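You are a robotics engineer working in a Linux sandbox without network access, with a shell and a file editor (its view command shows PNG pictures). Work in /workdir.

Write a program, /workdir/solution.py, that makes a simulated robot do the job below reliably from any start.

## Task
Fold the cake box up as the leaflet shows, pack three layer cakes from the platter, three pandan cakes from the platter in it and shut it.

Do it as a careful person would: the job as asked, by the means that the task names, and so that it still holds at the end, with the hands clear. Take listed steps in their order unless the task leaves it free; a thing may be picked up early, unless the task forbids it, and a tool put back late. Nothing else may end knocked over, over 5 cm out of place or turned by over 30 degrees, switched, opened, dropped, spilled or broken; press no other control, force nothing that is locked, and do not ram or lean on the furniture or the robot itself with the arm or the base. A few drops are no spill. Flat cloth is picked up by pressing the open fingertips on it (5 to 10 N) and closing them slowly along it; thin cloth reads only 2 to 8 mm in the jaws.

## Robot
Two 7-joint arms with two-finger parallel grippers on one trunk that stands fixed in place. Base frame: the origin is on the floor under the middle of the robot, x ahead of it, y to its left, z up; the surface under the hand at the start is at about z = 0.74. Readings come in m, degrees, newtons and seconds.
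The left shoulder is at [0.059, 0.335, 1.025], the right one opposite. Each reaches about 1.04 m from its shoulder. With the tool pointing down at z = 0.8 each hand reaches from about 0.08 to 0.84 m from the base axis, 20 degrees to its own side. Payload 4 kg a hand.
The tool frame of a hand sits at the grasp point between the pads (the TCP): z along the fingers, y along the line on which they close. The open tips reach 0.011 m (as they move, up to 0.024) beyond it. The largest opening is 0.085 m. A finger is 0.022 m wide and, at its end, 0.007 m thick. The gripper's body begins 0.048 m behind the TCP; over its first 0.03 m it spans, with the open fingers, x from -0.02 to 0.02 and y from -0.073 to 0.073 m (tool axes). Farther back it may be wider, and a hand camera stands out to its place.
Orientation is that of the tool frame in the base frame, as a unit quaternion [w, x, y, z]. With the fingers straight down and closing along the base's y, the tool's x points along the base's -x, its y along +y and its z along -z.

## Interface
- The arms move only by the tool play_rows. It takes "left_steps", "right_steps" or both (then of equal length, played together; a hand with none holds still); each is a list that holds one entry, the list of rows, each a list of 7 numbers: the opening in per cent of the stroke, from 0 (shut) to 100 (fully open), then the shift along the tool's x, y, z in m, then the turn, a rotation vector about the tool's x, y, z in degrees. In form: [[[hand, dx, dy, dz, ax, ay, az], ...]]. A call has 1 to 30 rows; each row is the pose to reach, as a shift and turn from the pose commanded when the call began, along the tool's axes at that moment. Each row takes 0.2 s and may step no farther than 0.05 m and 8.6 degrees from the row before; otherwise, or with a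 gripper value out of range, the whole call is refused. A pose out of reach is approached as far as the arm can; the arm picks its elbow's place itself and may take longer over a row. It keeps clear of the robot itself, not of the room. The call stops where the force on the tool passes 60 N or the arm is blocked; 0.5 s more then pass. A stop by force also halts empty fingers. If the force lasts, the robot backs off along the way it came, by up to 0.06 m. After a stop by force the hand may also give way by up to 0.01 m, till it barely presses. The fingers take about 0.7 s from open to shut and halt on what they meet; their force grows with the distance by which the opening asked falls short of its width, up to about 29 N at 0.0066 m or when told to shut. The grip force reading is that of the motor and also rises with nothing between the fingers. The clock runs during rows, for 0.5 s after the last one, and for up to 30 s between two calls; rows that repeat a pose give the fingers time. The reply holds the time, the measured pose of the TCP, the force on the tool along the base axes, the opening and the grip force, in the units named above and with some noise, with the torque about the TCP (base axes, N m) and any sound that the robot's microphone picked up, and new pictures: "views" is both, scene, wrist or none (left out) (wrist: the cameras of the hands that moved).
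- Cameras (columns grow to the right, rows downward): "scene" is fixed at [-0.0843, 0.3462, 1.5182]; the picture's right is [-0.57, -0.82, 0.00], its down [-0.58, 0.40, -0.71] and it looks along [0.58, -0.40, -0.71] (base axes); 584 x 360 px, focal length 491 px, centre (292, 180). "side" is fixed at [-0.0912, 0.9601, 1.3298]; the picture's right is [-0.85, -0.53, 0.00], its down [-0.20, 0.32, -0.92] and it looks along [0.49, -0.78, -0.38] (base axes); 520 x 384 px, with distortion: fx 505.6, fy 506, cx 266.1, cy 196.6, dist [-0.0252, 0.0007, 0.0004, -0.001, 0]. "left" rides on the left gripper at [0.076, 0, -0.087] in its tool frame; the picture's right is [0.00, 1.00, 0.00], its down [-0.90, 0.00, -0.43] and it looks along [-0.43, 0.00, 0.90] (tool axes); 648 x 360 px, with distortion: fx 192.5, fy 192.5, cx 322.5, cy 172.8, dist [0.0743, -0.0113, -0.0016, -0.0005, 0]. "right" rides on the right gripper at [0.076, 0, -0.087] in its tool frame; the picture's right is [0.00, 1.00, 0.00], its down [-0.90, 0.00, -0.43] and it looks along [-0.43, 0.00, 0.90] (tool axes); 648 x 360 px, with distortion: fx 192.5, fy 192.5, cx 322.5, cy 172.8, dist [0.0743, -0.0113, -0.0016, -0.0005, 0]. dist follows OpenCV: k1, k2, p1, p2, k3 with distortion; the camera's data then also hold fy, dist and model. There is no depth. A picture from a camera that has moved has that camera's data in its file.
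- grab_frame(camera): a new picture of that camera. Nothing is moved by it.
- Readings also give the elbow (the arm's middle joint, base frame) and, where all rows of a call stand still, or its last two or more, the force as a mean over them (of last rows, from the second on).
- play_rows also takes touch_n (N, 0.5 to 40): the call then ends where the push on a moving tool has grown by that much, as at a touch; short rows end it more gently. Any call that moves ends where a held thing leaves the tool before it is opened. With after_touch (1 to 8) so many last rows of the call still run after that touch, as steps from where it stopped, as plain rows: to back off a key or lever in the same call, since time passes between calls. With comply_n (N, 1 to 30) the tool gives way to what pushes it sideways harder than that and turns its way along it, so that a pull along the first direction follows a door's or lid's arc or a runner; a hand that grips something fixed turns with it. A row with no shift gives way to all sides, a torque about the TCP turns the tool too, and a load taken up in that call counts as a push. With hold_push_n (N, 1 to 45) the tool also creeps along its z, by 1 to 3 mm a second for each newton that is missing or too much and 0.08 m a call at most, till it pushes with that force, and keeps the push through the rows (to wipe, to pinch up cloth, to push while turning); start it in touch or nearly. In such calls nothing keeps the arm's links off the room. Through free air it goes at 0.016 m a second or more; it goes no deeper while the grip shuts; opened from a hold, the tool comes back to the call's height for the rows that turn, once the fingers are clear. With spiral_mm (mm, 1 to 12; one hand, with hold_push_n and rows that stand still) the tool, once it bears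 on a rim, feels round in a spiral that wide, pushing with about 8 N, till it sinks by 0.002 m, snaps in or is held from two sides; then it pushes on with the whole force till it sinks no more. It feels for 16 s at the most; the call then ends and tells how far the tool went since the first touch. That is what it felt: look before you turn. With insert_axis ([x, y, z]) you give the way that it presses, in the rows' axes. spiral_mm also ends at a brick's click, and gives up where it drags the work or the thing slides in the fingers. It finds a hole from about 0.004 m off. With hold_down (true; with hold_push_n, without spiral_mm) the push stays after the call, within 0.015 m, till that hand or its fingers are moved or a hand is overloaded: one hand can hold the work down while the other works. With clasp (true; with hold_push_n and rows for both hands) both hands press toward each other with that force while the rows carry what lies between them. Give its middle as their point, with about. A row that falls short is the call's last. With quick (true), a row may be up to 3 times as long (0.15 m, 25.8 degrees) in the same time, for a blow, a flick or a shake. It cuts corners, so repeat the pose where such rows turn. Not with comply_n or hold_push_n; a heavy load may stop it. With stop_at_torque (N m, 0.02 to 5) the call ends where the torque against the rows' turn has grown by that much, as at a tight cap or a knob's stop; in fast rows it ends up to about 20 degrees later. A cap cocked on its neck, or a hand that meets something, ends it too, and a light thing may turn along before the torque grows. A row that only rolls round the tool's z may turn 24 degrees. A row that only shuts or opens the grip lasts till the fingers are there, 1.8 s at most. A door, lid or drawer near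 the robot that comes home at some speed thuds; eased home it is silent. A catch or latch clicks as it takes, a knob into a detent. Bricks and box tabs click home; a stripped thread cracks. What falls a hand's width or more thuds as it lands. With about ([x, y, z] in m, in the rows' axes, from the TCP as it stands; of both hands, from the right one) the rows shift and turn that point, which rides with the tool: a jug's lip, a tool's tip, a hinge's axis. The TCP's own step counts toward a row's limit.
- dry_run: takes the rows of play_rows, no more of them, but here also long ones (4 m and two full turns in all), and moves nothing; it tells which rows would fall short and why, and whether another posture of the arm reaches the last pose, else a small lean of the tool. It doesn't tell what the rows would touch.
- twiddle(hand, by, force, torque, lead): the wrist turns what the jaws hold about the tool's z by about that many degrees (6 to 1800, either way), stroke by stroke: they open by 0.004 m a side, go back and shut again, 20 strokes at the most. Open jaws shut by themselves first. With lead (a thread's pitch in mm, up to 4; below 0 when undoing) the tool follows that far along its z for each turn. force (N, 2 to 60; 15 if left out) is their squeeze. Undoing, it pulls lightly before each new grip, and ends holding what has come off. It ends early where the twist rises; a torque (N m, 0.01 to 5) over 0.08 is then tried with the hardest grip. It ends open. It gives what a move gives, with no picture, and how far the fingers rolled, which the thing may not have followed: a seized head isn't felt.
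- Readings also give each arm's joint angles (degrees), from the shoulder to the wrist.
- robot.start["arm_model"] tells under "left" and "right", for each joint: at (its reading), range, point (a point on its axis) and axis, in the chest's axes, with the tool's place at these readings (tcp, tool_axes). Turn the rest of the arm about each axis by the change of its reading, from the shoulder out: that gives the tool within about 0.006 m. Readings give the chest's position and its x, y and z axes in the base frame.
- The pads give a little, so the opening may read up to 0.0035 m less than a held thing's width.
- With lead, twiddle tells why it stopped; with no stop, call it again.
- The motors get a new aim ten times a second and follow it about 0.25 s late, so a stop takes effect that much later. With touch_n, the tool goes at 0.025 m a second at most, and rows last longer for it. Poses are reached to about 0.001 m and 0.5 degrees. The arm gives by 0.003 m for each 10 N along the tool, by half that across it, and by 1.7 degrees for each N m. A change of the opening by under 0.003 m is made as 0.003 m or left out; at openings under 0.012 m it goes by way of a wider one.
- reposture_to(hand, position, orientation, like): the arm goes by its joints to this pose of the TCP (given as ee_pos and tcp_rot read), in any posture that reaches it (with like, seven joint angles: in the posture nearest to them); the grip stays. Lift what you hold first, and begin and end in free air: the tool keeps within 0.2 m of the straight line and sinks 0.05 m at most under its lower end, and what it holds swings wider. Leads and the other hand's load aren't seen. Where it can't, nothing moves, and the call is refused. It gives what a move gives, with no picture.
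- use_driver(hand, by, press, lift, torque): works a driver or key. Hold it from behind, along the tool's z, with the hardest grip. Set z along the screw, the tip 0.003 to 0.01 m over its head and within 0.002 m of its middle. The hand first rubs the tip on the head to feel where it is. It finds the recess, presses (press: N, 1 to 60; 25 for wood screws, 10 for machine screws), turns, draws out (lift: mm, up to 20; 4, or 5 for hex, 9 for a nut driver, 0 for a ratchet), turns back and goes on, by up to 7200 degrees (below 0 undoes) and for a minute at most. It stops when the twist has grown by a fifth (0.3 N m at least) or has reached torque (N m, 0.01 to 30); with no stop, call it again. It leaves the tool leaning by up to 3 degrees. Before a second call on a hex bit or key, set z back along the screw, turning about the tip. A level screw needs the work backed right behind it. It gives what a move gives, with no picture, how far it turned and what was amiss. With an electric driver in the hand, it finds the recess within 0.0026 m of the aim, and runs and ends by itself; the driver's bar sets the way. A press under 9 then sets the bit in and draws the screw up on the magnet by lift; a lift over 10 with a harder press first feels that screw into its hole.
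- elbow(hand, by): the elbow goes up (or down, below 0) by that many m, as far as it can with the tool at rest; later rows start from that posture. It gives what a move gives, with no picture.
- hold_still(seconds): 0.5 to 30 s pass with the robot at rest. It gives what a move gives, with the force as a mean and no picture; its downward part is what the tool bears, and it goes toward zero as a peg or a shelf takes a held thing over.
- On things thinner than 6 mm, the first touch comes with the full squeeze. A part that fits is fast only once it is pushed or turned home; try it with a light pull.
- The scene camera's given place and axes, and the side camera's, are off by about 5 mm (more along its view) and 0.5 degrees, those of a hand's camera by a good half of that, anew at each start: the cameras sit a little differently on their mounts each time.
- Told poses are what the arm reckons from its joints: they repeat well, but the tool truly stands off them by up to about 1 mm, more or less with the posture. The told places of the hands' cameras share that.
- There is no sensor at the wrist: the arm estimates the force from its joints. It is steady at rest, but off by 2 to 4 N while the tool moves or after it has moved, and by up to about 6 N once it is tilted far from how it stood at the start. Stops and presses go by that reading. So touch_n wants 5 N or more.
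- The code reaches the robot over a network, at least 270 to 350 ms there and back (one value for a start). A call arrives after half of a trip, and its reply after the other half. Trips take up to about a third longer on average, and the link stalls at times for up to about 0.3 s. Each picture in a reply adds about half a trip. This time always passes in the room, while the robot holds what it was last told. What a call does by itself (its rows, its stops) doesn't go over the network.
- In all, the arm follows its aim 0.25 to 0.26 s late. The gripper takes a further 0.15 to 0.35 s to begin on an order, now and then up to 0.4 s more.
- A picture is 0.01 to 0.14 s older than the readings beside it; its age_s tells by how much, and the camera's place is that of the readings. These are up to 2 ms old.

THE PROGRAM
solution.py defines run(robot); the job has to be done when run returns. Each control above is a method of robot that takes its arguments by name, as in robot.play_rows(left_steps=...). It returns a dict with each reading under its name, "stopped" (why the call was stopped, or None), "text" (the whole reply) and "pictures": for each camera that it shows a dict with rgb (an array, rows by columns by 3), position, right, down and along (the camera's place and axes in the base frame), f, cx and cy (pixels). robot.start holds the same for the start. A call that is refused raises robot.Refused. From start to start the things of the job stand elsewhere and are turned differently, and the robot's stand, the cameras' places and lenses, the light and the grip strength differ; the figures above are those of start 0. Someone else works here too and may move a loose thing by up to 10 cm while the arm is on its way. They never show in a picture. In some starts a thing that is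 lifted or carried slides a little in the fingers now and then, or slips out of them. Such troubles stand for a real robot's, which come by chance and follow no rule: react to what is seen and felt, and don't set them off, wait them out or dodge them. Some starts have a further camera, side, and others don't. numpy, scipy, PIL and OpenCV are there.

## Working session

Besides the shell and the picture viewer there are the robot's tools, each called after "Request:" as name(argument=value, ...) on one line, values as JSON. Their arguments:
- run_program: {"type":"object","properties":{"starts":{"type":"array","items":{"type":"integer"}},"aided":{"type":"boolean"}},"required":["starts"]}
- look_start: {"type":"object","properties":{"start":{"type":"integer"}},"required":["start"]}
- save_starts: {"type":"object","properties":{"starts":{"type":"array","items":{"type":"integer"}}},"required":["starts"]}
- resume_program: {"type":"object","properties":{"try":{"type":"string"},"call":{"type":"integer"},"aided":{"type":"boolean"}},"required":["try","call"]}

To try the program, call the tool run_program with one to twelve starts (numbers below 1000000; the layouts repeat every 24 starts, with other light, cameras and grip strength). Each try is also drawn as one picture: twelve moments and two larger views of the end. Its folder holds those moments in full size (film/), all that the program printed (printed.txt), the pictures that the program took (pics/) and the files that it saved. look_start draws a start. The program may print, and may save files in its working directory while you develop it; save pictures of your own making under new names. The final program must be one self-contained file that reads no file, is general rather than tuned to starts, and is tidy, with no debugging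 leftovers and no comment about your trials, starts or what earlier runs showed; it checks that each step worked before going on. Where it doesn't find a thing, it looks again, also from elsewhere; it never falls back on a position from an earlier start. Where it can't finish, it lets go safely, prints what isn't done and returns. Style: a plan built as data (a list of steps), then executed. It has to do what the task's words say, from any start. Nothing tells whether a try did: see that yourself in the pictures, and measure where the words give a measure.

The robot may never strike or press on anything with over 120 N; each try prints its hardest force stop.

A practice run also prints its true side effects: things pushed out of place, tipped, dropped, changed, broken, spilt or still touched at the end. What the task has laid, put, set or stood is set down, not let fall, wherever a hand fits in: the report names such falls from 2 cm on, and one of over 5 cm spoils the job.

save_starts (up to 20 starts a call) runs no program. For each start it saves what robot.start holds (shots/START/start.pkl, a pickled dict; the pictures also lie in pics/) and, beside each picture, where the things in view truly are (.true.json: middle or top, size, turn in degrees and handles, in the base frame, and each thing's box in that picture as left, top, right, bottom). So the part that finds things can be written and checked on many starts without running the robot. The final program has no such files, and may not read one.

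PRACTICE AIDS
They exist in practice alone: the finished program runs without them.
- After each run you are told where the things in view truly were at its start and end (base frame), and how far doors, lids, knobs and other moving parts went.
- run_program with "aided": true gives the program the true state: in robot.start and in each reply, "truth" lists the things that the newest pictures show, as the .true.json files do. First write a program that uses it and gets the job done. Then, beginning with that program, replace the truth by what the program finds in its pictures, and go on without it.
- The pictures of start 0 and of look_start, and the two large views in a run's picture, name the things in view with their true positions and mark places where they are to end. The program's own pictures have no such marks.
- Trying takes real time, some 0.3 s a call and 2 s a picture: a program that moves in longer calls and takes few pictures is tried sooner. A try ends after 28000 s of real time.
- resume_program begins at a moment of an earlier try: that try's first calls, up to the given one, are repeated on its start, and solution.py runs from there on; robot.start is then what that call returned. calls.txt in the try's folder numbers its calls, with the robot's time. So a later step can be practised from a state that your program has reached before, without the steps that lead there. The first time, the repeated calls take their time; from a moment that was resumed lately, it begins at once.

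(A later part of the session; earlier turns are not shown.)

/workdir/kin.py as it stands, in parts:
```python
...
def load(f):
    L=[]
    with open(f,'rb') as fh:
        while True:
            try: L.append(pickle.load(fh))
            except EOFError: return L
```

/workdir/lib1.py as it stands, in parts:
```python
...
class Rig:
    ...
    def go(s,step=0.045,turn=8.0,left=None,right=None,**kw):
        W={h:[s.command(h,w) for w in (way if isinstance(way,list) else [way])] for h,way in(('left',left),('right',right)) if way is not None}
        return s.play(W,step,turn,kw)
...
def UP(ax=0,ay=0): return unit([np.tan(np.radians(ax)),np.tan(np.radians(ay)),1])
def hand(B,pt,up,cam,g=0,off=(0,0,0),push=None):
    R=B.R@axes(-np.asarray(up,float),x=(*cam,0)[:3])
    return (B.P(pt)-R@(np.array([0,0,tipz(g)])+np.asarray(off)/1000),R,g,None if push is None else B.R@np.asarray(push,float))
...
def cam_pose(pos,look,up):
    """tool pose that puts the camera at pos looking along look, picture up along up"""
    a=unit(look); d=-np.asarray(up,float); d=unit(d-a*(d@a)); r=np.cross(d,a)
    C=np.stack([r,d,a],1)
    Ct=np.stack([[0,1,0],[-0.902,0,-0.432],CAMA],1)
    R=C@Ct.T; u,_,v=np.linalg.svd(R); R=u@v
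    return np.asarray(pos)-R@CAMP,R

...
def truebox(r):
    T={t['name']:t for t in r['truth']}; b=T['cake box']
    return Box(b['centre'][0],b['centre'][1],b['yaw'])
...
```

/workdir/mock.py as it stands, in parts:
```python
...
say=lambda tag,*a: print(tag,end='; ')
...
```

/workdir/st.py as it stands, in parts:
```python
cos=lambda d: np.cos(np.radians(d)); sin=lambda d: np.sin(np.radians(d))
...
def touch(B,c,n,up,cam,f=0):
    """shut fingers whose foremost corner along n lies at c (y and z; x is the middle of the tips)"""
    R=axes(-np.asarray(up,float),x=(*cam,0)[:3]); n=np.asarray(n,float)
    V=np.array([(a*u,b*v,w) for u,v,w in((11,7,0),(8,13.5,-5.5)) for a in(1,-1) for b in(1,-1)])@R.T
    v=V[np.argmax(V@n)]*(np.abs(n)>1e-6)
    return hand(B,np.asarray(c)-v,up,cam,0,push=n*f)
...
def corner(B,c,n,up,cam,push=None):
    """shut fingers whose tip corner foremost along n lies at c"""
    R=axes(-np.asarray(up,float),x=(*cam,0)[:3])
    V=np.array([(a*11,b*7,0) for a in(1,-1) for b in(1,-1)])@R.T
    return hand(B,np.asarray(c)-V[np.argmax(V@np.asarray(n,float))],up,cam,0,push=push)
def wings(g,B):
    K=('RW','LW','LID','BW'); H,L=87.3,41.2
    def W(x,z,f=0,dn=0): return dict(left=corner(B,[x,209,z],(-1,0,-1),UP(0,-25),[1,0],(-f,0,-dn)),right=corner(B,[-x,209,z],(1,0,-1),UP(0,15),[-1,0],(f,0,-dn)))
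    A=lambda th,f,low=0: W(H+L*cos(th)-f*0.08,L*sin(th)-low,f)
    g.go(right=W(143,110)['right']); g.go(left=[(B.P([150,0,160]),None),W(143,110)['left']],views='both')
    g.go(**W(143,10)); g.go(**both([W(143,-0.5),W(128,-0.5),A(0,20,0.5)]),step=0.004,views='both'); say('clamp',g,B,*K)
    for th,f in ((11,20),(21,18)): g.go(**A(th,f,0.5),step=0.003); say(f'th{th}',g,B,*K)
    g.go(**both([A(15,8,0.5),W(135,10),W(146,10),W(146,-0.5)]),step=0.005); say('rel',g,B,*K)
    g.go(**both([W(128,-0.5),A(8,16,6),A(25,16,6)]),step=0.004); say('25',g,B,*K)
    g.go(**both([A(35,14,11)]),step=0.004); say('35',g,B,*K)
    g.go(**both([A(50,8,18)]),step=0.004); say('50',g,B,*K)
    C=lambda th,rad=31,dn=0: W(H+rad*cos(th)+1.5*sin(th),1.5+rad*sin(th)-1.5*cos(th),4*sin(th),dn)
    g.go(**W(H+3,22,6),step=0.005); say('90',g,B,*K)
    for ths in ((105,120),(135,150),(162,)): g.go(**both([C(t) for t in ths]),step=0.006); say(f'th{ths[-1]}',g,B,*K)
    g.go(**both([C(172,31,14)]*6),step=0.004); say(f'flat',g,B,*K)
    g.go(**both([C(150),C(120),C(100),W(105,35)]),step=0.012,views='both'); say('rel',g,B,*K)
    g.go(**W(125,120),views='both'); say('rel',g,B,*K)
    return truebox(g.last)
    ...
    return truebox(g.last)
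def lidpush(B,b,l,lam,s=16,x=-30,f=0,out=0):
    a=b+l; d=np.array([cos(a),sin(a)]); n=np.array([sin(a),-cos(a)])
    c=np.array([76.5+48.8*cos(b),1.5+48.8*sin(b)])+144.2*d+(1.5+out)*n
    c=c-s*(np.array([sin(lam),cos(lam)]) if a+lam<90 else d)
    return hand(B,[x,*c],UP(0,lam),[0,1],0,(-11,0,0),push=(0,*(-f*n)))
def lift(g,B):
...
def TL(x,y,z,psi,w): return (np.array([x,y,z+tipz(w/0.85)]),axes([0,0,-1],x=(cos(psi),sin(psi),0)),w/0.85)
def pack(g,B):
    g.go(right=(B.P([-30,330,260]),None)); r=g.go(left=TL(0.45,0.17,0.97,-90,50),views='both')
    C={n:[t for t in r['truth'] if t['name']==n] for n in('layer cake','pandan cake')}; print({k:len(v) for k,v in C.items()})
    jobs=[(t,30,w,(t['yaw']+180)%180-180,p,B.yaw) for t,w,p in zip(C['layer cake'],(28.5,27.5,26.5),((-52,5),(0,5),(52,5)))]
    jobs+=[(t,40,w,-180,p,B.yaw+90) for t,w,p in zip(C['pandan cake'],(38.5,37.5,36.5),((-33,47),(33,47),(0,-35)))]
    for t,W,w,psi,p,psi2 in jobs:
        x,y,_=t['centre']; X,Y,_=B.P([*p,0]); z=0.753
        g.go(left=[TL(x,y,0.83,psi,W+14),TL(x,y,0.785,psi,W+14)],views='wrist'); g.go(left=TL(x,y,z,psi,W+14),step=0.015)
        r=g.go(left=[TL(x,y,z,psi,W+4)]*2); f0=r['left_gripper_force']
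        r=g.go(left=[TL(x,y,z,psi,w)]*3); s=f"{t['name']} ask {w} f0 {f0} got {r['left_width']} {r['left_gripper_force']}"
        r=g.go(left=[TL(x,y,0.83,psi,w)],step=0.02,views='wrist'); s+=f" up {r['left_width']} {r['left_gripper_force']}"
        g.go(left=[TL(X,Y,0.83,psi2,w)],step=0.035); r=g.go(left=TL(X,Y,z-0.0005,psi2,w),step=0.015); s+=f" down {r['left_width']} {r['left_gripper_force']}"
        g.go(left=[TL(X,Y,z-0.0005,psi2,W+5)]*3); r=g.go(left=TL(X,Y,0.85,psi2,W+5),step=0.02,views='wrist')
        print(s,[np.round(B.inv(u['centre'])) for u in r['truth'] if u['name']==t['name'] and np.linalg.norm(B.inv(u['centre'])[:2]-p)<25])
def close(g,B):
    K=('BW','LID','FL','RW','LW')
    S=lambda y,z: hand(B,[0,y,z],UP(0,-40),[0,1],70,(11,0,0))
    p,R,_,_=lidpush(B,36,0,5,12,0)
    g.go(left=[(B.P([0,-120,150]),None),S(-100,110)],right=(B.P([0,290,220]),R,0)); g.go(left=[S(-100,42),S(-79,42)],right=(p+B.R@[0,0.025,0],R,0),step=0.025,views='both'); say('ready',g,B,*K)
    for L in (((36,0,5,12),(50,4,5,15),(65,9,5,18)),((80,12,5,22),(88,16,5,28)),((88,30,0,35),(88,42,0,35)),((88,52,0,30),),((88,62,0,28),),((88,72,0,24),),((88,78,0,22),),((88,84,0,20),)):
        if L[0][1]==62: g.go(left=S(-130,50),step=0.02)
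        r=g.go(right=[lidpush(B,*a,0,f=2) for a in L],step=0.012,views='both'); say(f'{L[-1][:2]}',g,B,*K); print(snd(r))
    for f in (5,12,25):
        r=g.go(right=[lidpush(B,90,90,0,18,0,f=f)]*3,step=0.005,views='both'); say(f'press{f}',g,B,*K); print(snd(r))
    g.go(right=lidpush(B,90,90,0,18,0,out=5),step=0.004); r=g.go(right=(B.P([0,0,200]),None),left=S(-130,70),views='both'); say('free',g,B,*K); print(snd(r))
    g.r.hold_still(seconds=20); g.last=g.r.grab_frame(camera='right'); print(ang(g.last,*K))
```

View /workdir/v/a.png

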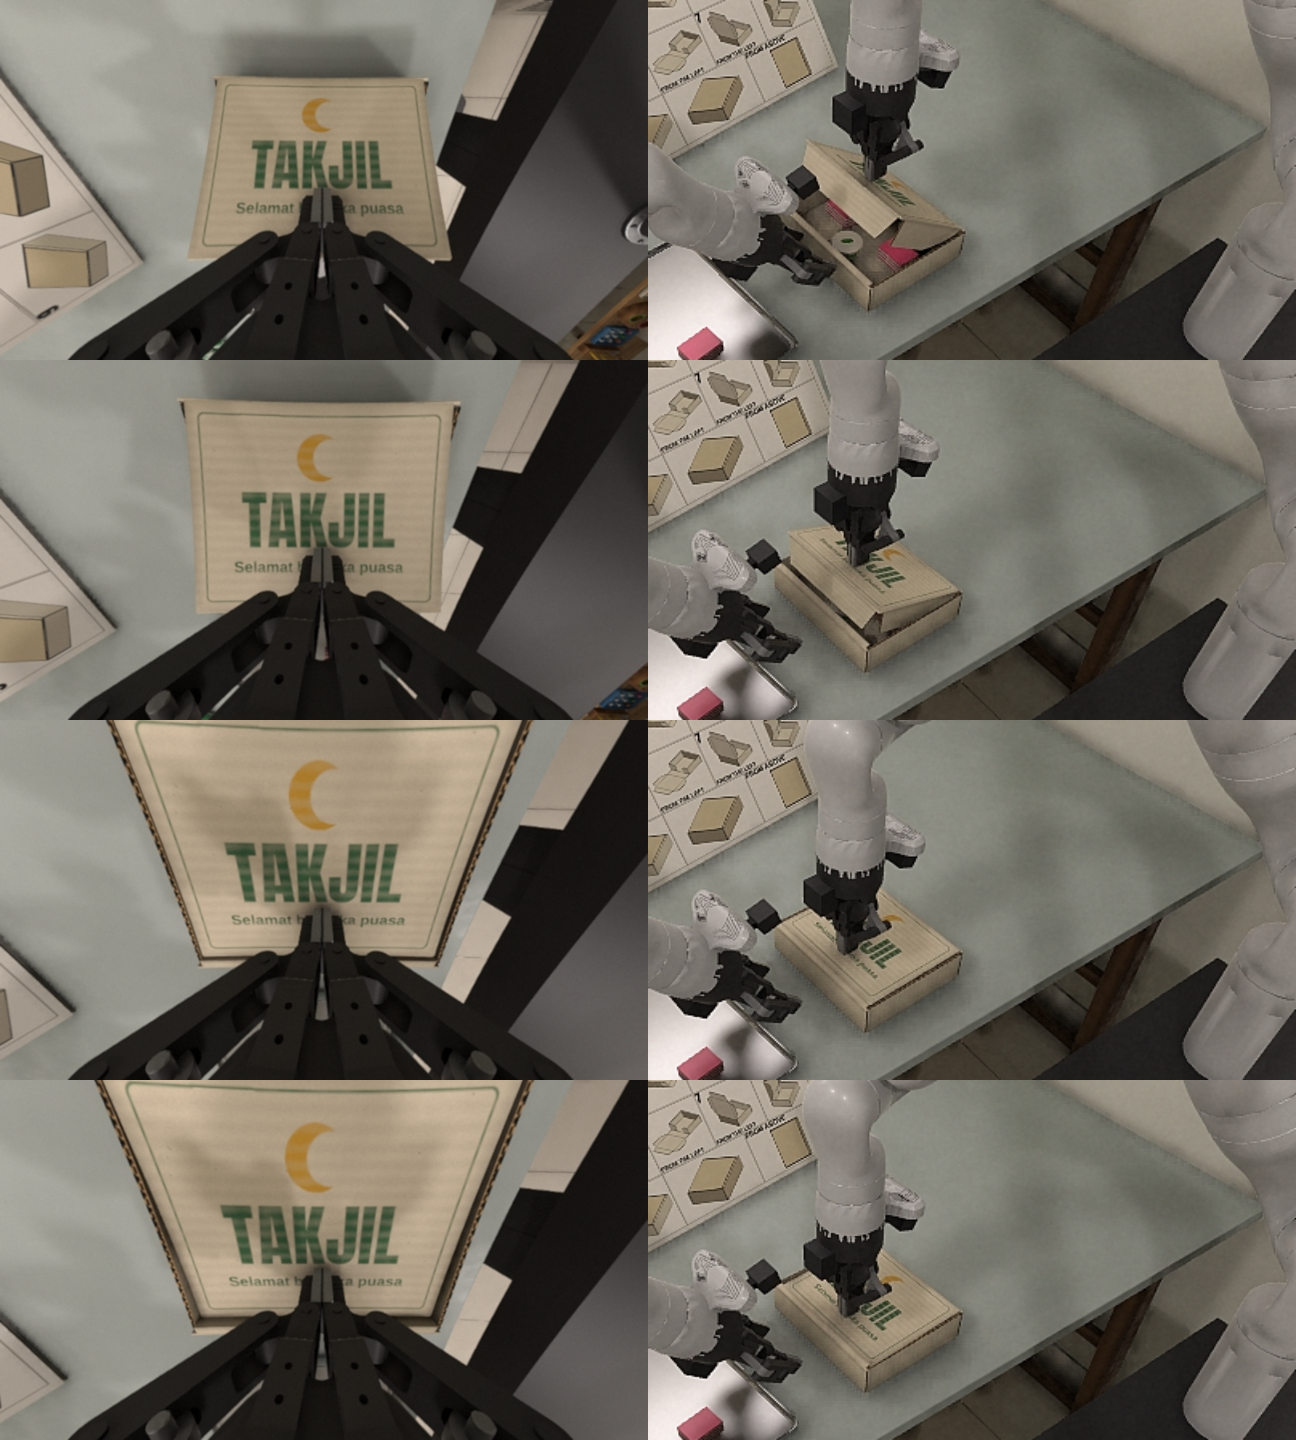

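```bash
cd /workdir; cp st.py st_043.py; python3 - <<'EOF'
s=open('st.py').read()
i=s.index('def wings(g,B):'); j=s.index('def lidpush(')
s=s[:i]+'''def PRESS(B,at,z,f=(0,0),dn=0): return corner(B,[*at,z],(0,0,-1),UP(0,-28),[0,1],(*f,-dn))
def edge(g,B,name,hinge,out,L,cam,w,at,top):
    K=(name,); out=np.array(out,float); sg=-np.sign(out@cam)
    def W(r,z,f=0,dn=0,ov=0): return hand(B,[*(hinge+out*r),z],UP(*(out*ov)),cam,w,(11*sg,0,0),(*(-out*f),-dn))
    A=lambda th,f,low: W(L*cos(th)-f*0.05,L*sin(th)-low,f)
    H=lambda f: PRESS(B,at,3,out*f,35)
    rad=L-10
    C=lambda th,dn=0: W(rad*cos(th)+1.5*sin(th),1.5+rad*sin(th)-1.5*cos(th),6*sin(th),dn,np.clip((th-90)/3,0,12)*(th<145))
    g.go(right=[(np.r_[g.p['right'][:2],max(g.p['right'][2],0.85)],None),W(L+16,100)],left=[(np.r_[g.p['left'][:2],max(g.p['left'][2],0.86)],None),PRESS(B,at,110)],views='both')
    g.go(left=PRESS(B,at,12),right=W(L+16,10)); g.go(left=[H(0)],right=W(L+16,-1),step=0.004)
    g.go(right=[W(L,-1),A(0,18,1)],left=[H(0),H(9)],step=0.004); say('clamp',g,B,*K)
    g.go(right=[A(11,18,1),A(21,17,1)],step=0.003); say('21',g,B,*K)
    g.go(right=[A(15,6,1),W(L+12,10),W(L+12,-1)],left=[H(0)],step=0.005); say('rel',g,B,*K)
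    g.go(right=[W(L,-1),A(8,15,6),A(25,15,6)],left=[H(0),H(7)],step=0.004); say('25',g,B,*K)
    g.go(right=[A(40,11,7),A(55,8,8)],left=H(4),step=0.004); say('55',g,B,*K)
    g.go(right=[A(75,6,9),C(90)],left=H(2),step=0.006); say('90',g,B,*K)
    g.go(right=[C(t) for t in (105,118,min(top,135))],step=0.006); say('135',g,B,*K)
    if top>135:
        g.go(left=[PRESS(B,at,10),PRESS(B,(at[0],at[1]-30),70),PRESS(B,(at[0],at[1]-80),110)],step=0.02)
        g.go(right=[C(150),C(162)]+[C(172,14)]*8,step=0.005); say('flat',g,B,*K)
    g.go(right=[C(t) for t in (150,120,100) if t<top]+[W(22,L-8)],step=0.012)
    g.go(right=W(25,100),**({} if top>135 else dict(left=[PRESS(B,at,10),PRESS(B,at,110)])),views='both'); say('rel',g,B,*K)
    return truebox(g.last)
def wings(g,B):
    B=edge(g,B,'RW',(87.3,209),(1,0),41.2,(-1,0),45,(-50,205),172)
    return edge(g,B,'LW',(-87.3,209),(-1,0),41.2,(-1,0),45,(50,205),172)
def flap(g,B): return edge(g,B,'FL',(0,268),(0,1),39,(0,1),45,(0,160),130)
'''+s[j:]
s=s.replace("""        x,y,_=t['centre']; X,Y,_=B.P([*p,0]); z=0.753
        g.go(left=[TL(x,y,0.83,psi,W+14),TL(x,y,0.785,psi,W+14)],views='wrist'); g.go(left=TL(x,y,z,psi,W+14),step=0.015)
        r=g.go(left=[TL(x,y,z,psi,W+4)]*2); f0=r['left_gripper_force']
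""","""        x,y,_=t['centre']; X,Y,_=B.P([*p,0]); z=0.753; f0=0; w=W-4
        for k in range(3):
            r=g.go(left=[TL(x,y,0.83,psi,W+14)]*(k==0)+[TL(x,y,0.785,psi,W+14)],views='wrist')
            u=min((u['centre'] for u in r['truth'] if u['name']==t['name']),key=lambda c:np.hypot(c[0]-x,c[1]-y)); d=np.hypot(u[0]-x,u[1]-y); x,y=u[:2]
            if d<0.002: break
        g.go(left=TL(x,y,z,psi,W+14),step=0.015)
""")
i=s.index('def close(g,B):')
s=s[:i]+'''def lidpt(b,l,u,f=0,d=0):
    a=b+l; n=np.array([sin(a+f),-cos(a+f)])
    return np.array([76.5+48.8*cos(b)+u*cos(a)+d*cos(a+f),1.5+48.8*sin(b)+u*sin(a)+d*sin(a+f)])+1.5*n,n
def close(g,B):
    K=('BW','LID','FL','RW','LW')
    S=lambda y,z,lam=40,f=0: hand(B,[0,y,z],UP(0,-lam),[0,1],70,(11,0,0),(0,f,0))
    def P(b,l,u,lam,back=0):
        c,n=lidpt(b,l,u); return touch(B,(0,c[0]+back,c[1]),(0,*-n),UP(0,lam),[-1,0],1.5)
    def Cc(e,lam,w=70,f=2,fy=0): return hand(B,[0,21,52+55.5*np.tan(np.radians(e))],UP(0,lam),[-1,0],w/0.85,(0,-w/2,0),(0,-fy,-f))
    def F(e,f,d=26,N=6,out=0):
        c,n=lidpt(88,92-e,142.7,f,d); return hand(B,[0,*(c+n*out)],UP(0,-10),[0,1],70,(11,0,0),(0,*(-n*N)))
    p,R,_,_=P(36,0,134,30,25)
    g.go(left=[(B.P([0,-120,150]),None),S(-100,110)],right=(B.P([0,290,220]),R,0)); g.go(left=[S(-100,42),S(-79,42)],right=(p,R,0),step=0.025,views='both'); say('ready',g,B,*K)
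    for L in (((36,0,134,30),(50,4,133,30),(65,9,131,28)),((80,12,126,25),(89,16,118,22)),((90,30,104,20),(90,42,90,20)),((90,54,76,20),(90,65,62,20))):
        r=g.go(right=[P(*a) for a in L],step=0.012,views='both'); say(f'{L[-1][:2]}',g,B,*K)
    g.go(right=[Cc(25,20,w) for w in (0,15,30,45,60,70,70)]); g.go(right=Cc(25,35),left=[S(-100,50),S(-100,95,25),F(25,75,26,0,15)],step=0.02,views='both'); say('C',g,B,*K)
    g.go(left=F(25,75,26,0),step=0.005); say('touch',g,B,*K)
    for e,f in ((24,85),(22,95),(20,104),(16,103),(13,100)):
        g.go(left=F(e,f,26 if e>14 else 24),right=Cc(e,35,f=3,fy=4),step=0.004,views='both'); say(f'e{e}',g,B,*K)
    g.go(left=S(-90,62,10),right=Cc(8,35,f=4),step=0.005,views='both'); say('e8',g,B,*K)
    g.go(right=Cc(1,35,f=6),step=0.004,views='both'); say('e1',g,B,*K)
    g.go(right=[Cc(8,35,f=0),(B.P([0,130,180]),None)],step=0.015,views='both'); say('free',g,B,*K)
    Z=lambda z,f=0: hand(B,[0,-40,z],UP(0,0),[0,1],70,push=(0,0,-f))
    g.go(left=[S(-90,90,10),Z(85)]); g.go(left=[Z(51,3)],step=0.005,views='both'); say('press',g,B,*K)
    g.go(left=[Z(60),Z(130)],step=0.02,views='both'); say('free',g,B,*K)
    g.r.hold_still(seconds=25); g.go(right=cam_pose(B.P([-60,260,170]),B.R@[0.2,-1,-0.7],[0,0,1]),views='both'); say('end',g,B,*K)
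'''
open('st.py','w').write(s)
EOF
cat > e1.py <<'EOF'
def main(robot):
    g=Rig(robot); B=truebox(robot.start)
    g.go(left=(B.P([0,-40,180]),None))
    B=wings(g,B)
    B=flap(g,B)
    B=lift(g,B)
    pack(g,B)
    close(g,B)
EOF
cat lib1.py st.py e1.py > solution.py; python3 mock.py 039 7 2>&1 | tail -12
```

```text
clamp; 21; rel; 25; 55; 90; 135; flat; rel; gap -35 row 3/8
ABORT hands would touch

calls 15 time 34.00000000000001
```

```bash
cd /workdir; python3 - <<'EOF'
s=open('st.py').read()
a=s.index("    g.go(right=[(np.r_[g.p['right'][:2],max(g.p['right'][2],0.85)],None),W(L+16,100)]"); b=s.index('\n',a)
s=s[:a]+"""    g.go(left=PRESS(B,(at[0],at[1]-110),120)); g.go(right=[(np.r_[g.p['right'][:2],max(g.p['right'][2],0.86)],None),W(L+16,100)]); g.go(left=PRESS(B,at,100),views='both')"""+s[b:]
open('st.py','w').write(s)
EOF
cat lib1.py st.py e1.py > solution.py; python3 mock.py 039 7 2>&1 | tail -12
```

```text
90; gap -0 row 0/3
135; gap -1 row 1/5
rel; pinch 0.0452
pitch; under; b42; b68; b90; back; free; {'layer cake': 3, 'pandan cake': 3}
layer cake ask 26 f0 0 got 0.0452 0.1 up 0.0452 0.1 down 0.0452 0.1 []
layer cake ask 26 f0 0 got 0.0452 0.1 up 0.0452 0.1 down 0.0452 0.1 []
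layer cake ask 26 f0 0 got 0.0452 0.1 up 0.0452 0.1 down 0.0452 0.1 []
pandan cake ask 36 f0 0 got 0.0452 0.1 up 0.0452 0.1 down 0.0452 0.1 []
pandan cake ask 36 f0 0 got 0.0452 0.1 up 0.0452 0.1 down 0.0452 0.1 []
pandan cake ask 36 f0 0 got 0.0452 0.1 up 0.0452 0.1 down 0.0452 0.1 []
ready; (65, 9); (89, 16); (90, 42); (90, 65); C; touch; e24; e22; e20; e16; e13; e8; e1; free; press; free; end; 
calls 130 time 269.6000000000001
```

```bash
cd /workdir; sed -i 's/(0,1),45,(0,160),130)/(0,1),45,(0,150),130)/' st.py; cat lib1.py st.py e1.py > solution.py; python3 mock.py 039 7 2>&1 | head -5
```

```text
gap 2 row 3/14
clamp; 21; rel; 25; 55; 90; 135; flat; rel; clamp; 21; rel; 25; 55; 90; 135; flat; rel; clamp; 21; rel; 25; 55; 90; 135; rel; pinch 0.0452
pitch; under; b42; b68; b90; back; free; {'layer cake': 3, 'pandan cake': 3}
layer cake ask 26 f0 0 got 0.0452 0.1 up 0.0452 0.1 down 0.0452 0.1 []
layer cake ask 26 f0 0 got 0.0452 0.1 up 0.0452 0.1 down 0.0452 0.1 []
```

Request:
resume_program(try="039_start0", call=104, aided=true)

```text
start 0: the program ran to its end; ended at 272 s after 6 calls; force stops 0; side effects: cake box lid is still touched; picture: runs/044_start0/film.png
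truly, at the start (base frame, m): cake box middle [0.507, -0.184, 0.741], turned -159.0 degrees; layer cake middle [0.502, 0.212, 0.755], turned -82.0 degrees; cake box inside top [0.507, -0.185, 0.743], turned -159.0 degrees; layer cake middle [0.363, 0.197, 0.755], turned -80.0 degrees; layer cake middle [0.433, 0.204, 0.755], turned -89.0 degrees; pandan cake middle [0.37, 0.127, 0.755], turned -84.0 degrees; pandan cake middle [0.51, 0.142, 0.755], turned 16.0 degrees; pandan cake middle [0.44, 0.135, 0.755], turned -34.0 degrees; platter middle [0.436, 0.171, 0.746], turned -84.0 degrees; cake box front wall middle [0.47, -0.089, 0.741], turned to -0.0 degrees (shut 90.0, open 0.0); cake box right front ear middle [0.362, -0.13, 0.741], turned to -0.0 degrees (shut 90.0, open 0.0); cake box wall top middle [0.46, -0.064, 0.741], turned to -0.0 degrees (shut 90.0, open 0.0); cake box right side middle [0.399, -0.226, 0.741], turned to 0.0 degrees (shut 90.0, open 0.0); cake box inner wall middle [0.45, -0.038, 0.741], turned to 0.0 degrees (shut 90.0, open 0.0); cake box left front ear middle [0.578, -0.046, 0.741], turned to -0.0 degrees (shut 90.0, open 0.0); cake box back wall middle [0.544, -0.278, 0.741], turned to -0.0 degrees (shut 90.0, open 0.0)
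truly, at the end (base frame, m): cake box middle [0.441, -0.092, 0.742], turned -180.0 degrees; layer cake middle [0.502, 0.212, 0.755], turned -82.0 degrees; cake box inside top [0.441, -0.094, 0.743], turned -180.0 degrees; layer cake middle [0.363, 0.197, 0.755], turned -80.0 degrees; layer cake middle [0.433, 0.204, 0.755], turned -89.0 degrees; pandan cake middle [0.37, 0.127, 0.755], turned -84.0 degrees; pandan cake middle [0.51, 0.142, 0.755], turned 16.0 degrees; pandan cake middle [0.44, 0.135, 0.755], turned -34.0 degrees; cake box right lid wing middle [0.335, -0.293, 0.742], turned to 0.1 degrees (shut 90.0, open 0.0); cake box left lid wing middle [0.547, -0.292, 0.742], turned to 0.4 degrees (shut 90.0, open 0.0); cake box lid middle [0.441, -0.289, 0.741], turned to 0.0 degrees (shut 90.0, open 0.0); cake box lid flap middle [0.441, -0.381, 0.742], turned to 0.1 degrees (shut 90.0, open 0.0); cake box back wall middle [0.441, -0.193, 0.742], turned to -0.0 degrees (shut 90.0, open 0.0); cake box left back ear middle [0.504, -0.165, 0.765], turned to 91.0 degrees (shut 90.0, open 0.0); cake box right back ear middle [0.376, -0.165, 0.766], turned to 91.5 degrees (shut 90.0, open 0.0); cake box left side middle [0.532, -0.092, 0.766], turned to 91.5 degrees (shut 90.0, open 0.0)
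truly, parts that move: cake box front wall turns from 90 (shut) to 0 (open) degrees: -0 at the start, -0 to 89.5 on the way, 89.5 at the end; cake box right front ear turns from 90 (shut) to 0 (open) degrees: -0 at the start, -0 to -0 on the way, -0 at the end; cake box wall top turns from 90 (shut) to 0 (open) degrees: -0 at the start, -0 to 82.4 on the way, 82.4 at the end; cake box right side turns from 90 (shut) to 0 (open) degrees: 0 at the start, 0 to 89 on the way, 89 at the end; cake box inner wall turns from 90 (shut) to 0 (open) degrees: 0 at the start, 0 to 96.7 on the way, 96.7 at the end; cake box left front ear turns from 90 (shut) to 0 (open) degrees: -0 at the start, -0 to -0 on the way, -0 at the end; cake box back wall turns from 90 (shut) to 0 (open) degrees: -0 at the start, -0 to -0 on the way, -0 at the end; cake box left side turns from 90 (shut) to 0 (open) degrees: 91.5 at the start, 91.5 to 91.5 on the way, 91.5 at the end
STOP stopped in row 12 (left hand): the arm was blocked; the commanded pose is now the measured one
ABORT stopped
```

```bash
cd /workdir; python3 - <<'EOF'
from kin import load
import numpy as np
exec(open('lib1.py').read())
for run,idx in(('044',[4,5]),('042',range(17,22)),('038',range(3,8))):
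  L=load(f'runs/{run}_start0/log.pkl')
  for i in idx:
    e=L[i]; r=e['r']
    for h in('left','right'):
        print(run,i,h,np.round((e['cmd'][h][0]-r[h+'_ee_pos'])*1000,1),r[h+'_wrist_force'],r[h+'_ee_pos'],end=' | ')
    print()
EOF
```

```text
044 4 left [-0.2  0.1  0.1] [1.1, -1.6, -1.3] [0.4972, -0.2954, 0.7786] | 044 4 right [-0.5 -1.  -1.3] [-0.6, -0.6, -0.4] [0.285, -0.3, 0.7743] | 
044 5 left [ -7.7   7.7 -36.3] [1.2, 0.9, 2.2] [0.4958, -0.2941, 0.7697] | 044 5 right [-1.9 -0.9 -1.5] [0.5, -0.4, -0.1] [0.2864, -0.3001, 0.7635] | 
042 17 left [ 0.1 -0.4 -0.3] [0.1, -0.7, 0.4] [0.3068, -0.1838, 0.9103] | 042 17 right [-0.6  0.2 -0.3] [-0.2, 0.3, -0.8] [0.5766, -0.3007, 0.8856] | 
042 18 left [0.3 0.6 0.6] [-0.1, -0.1, -2.1] [0.4292, -0.2314, 0.8864] | 042 18 right [-0.3 -0.3 -0.8] [0.2, -1.2, -1.0] [0.4397, -0.4202, 0.8738] | 
042 19 left [-0.1  0.2  0.2] [1.6, -1.6, -1.0] [0.4296, -0.231, 0.7718] | 042 19 right [ 0.8  0.3 -0.4] [1.3, 0.6, 0.4] [0.4386, -0.4208, 0.7734] | 
042 20 left [ -6.7   8.7 -28.3] [1.1, 0.2, 34.8] [0.428, -0.2308, 0.7635] | 042 20 right [ 0.8  0.1 -1.1] [1.2, 0.8, 0.2] [0.4386, -0.4206, 0.7741] | 
042 21 left [ -7.1   3.7 -26.3] [0.3, 8.6, 34.5] [0.4279, -0.2308, 0.7638] | 042 21 right [-2.8 11.  -2.3] [2.0, -19.4, 0.1] [0.4391, -0.4068, 0.764] | 
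038 3 left [ 0.5 -0.2 -1.3] [0.3, 0.9, 0.0] [0.441, 0.0384, 0.8543] | 038 3 right [-2.6 -0.6 -9.1] [-1.1, -0.4, 22.0] [0.4615, -0.1929, 0.7641] | 
038 4 left [ 0.8 -0.3 -0.4] [1.1, -0.1, -1.0] [0.4407, 0.0385, 0.7734] | 038 4 right [ -4.6  -1.5 -16. ] [-1.1, -0.4, 34.3] [0.4614, -0.1924, 0.7636] | 
038 5 left [ 1.3 -9.7  1. ] [-2.2, 14.3, 0.7] [0.4421, 0.0283, 0.7635] | 038 5 right [ -5.8   2.4 -15.8] [-0.3, -4.8, 33.9] [0.4612, -0.1923, 0.7635] | 
038 6 left [ 0.7 -7.1 -2.4] [-1.6, 14.0, 6.2] [0.4439, 0.0115, 0.8018] | 038 6 right [ -5.8   2.6 -15.8] [-0.2, -5.0, 34.1] [0.4612, -0.1925, 0.7635] | 
038 7 left [ 0.4 -0.2 -0.4] [1.0, 0.2, -1.2] [0.4406, 0.0434, 0.8234] | 038 7 right [ -4.7  -1.1 -15.9] [-0.6, -0.1, 33.8] [0.4614, -0.1927, 0.7636] | 
```

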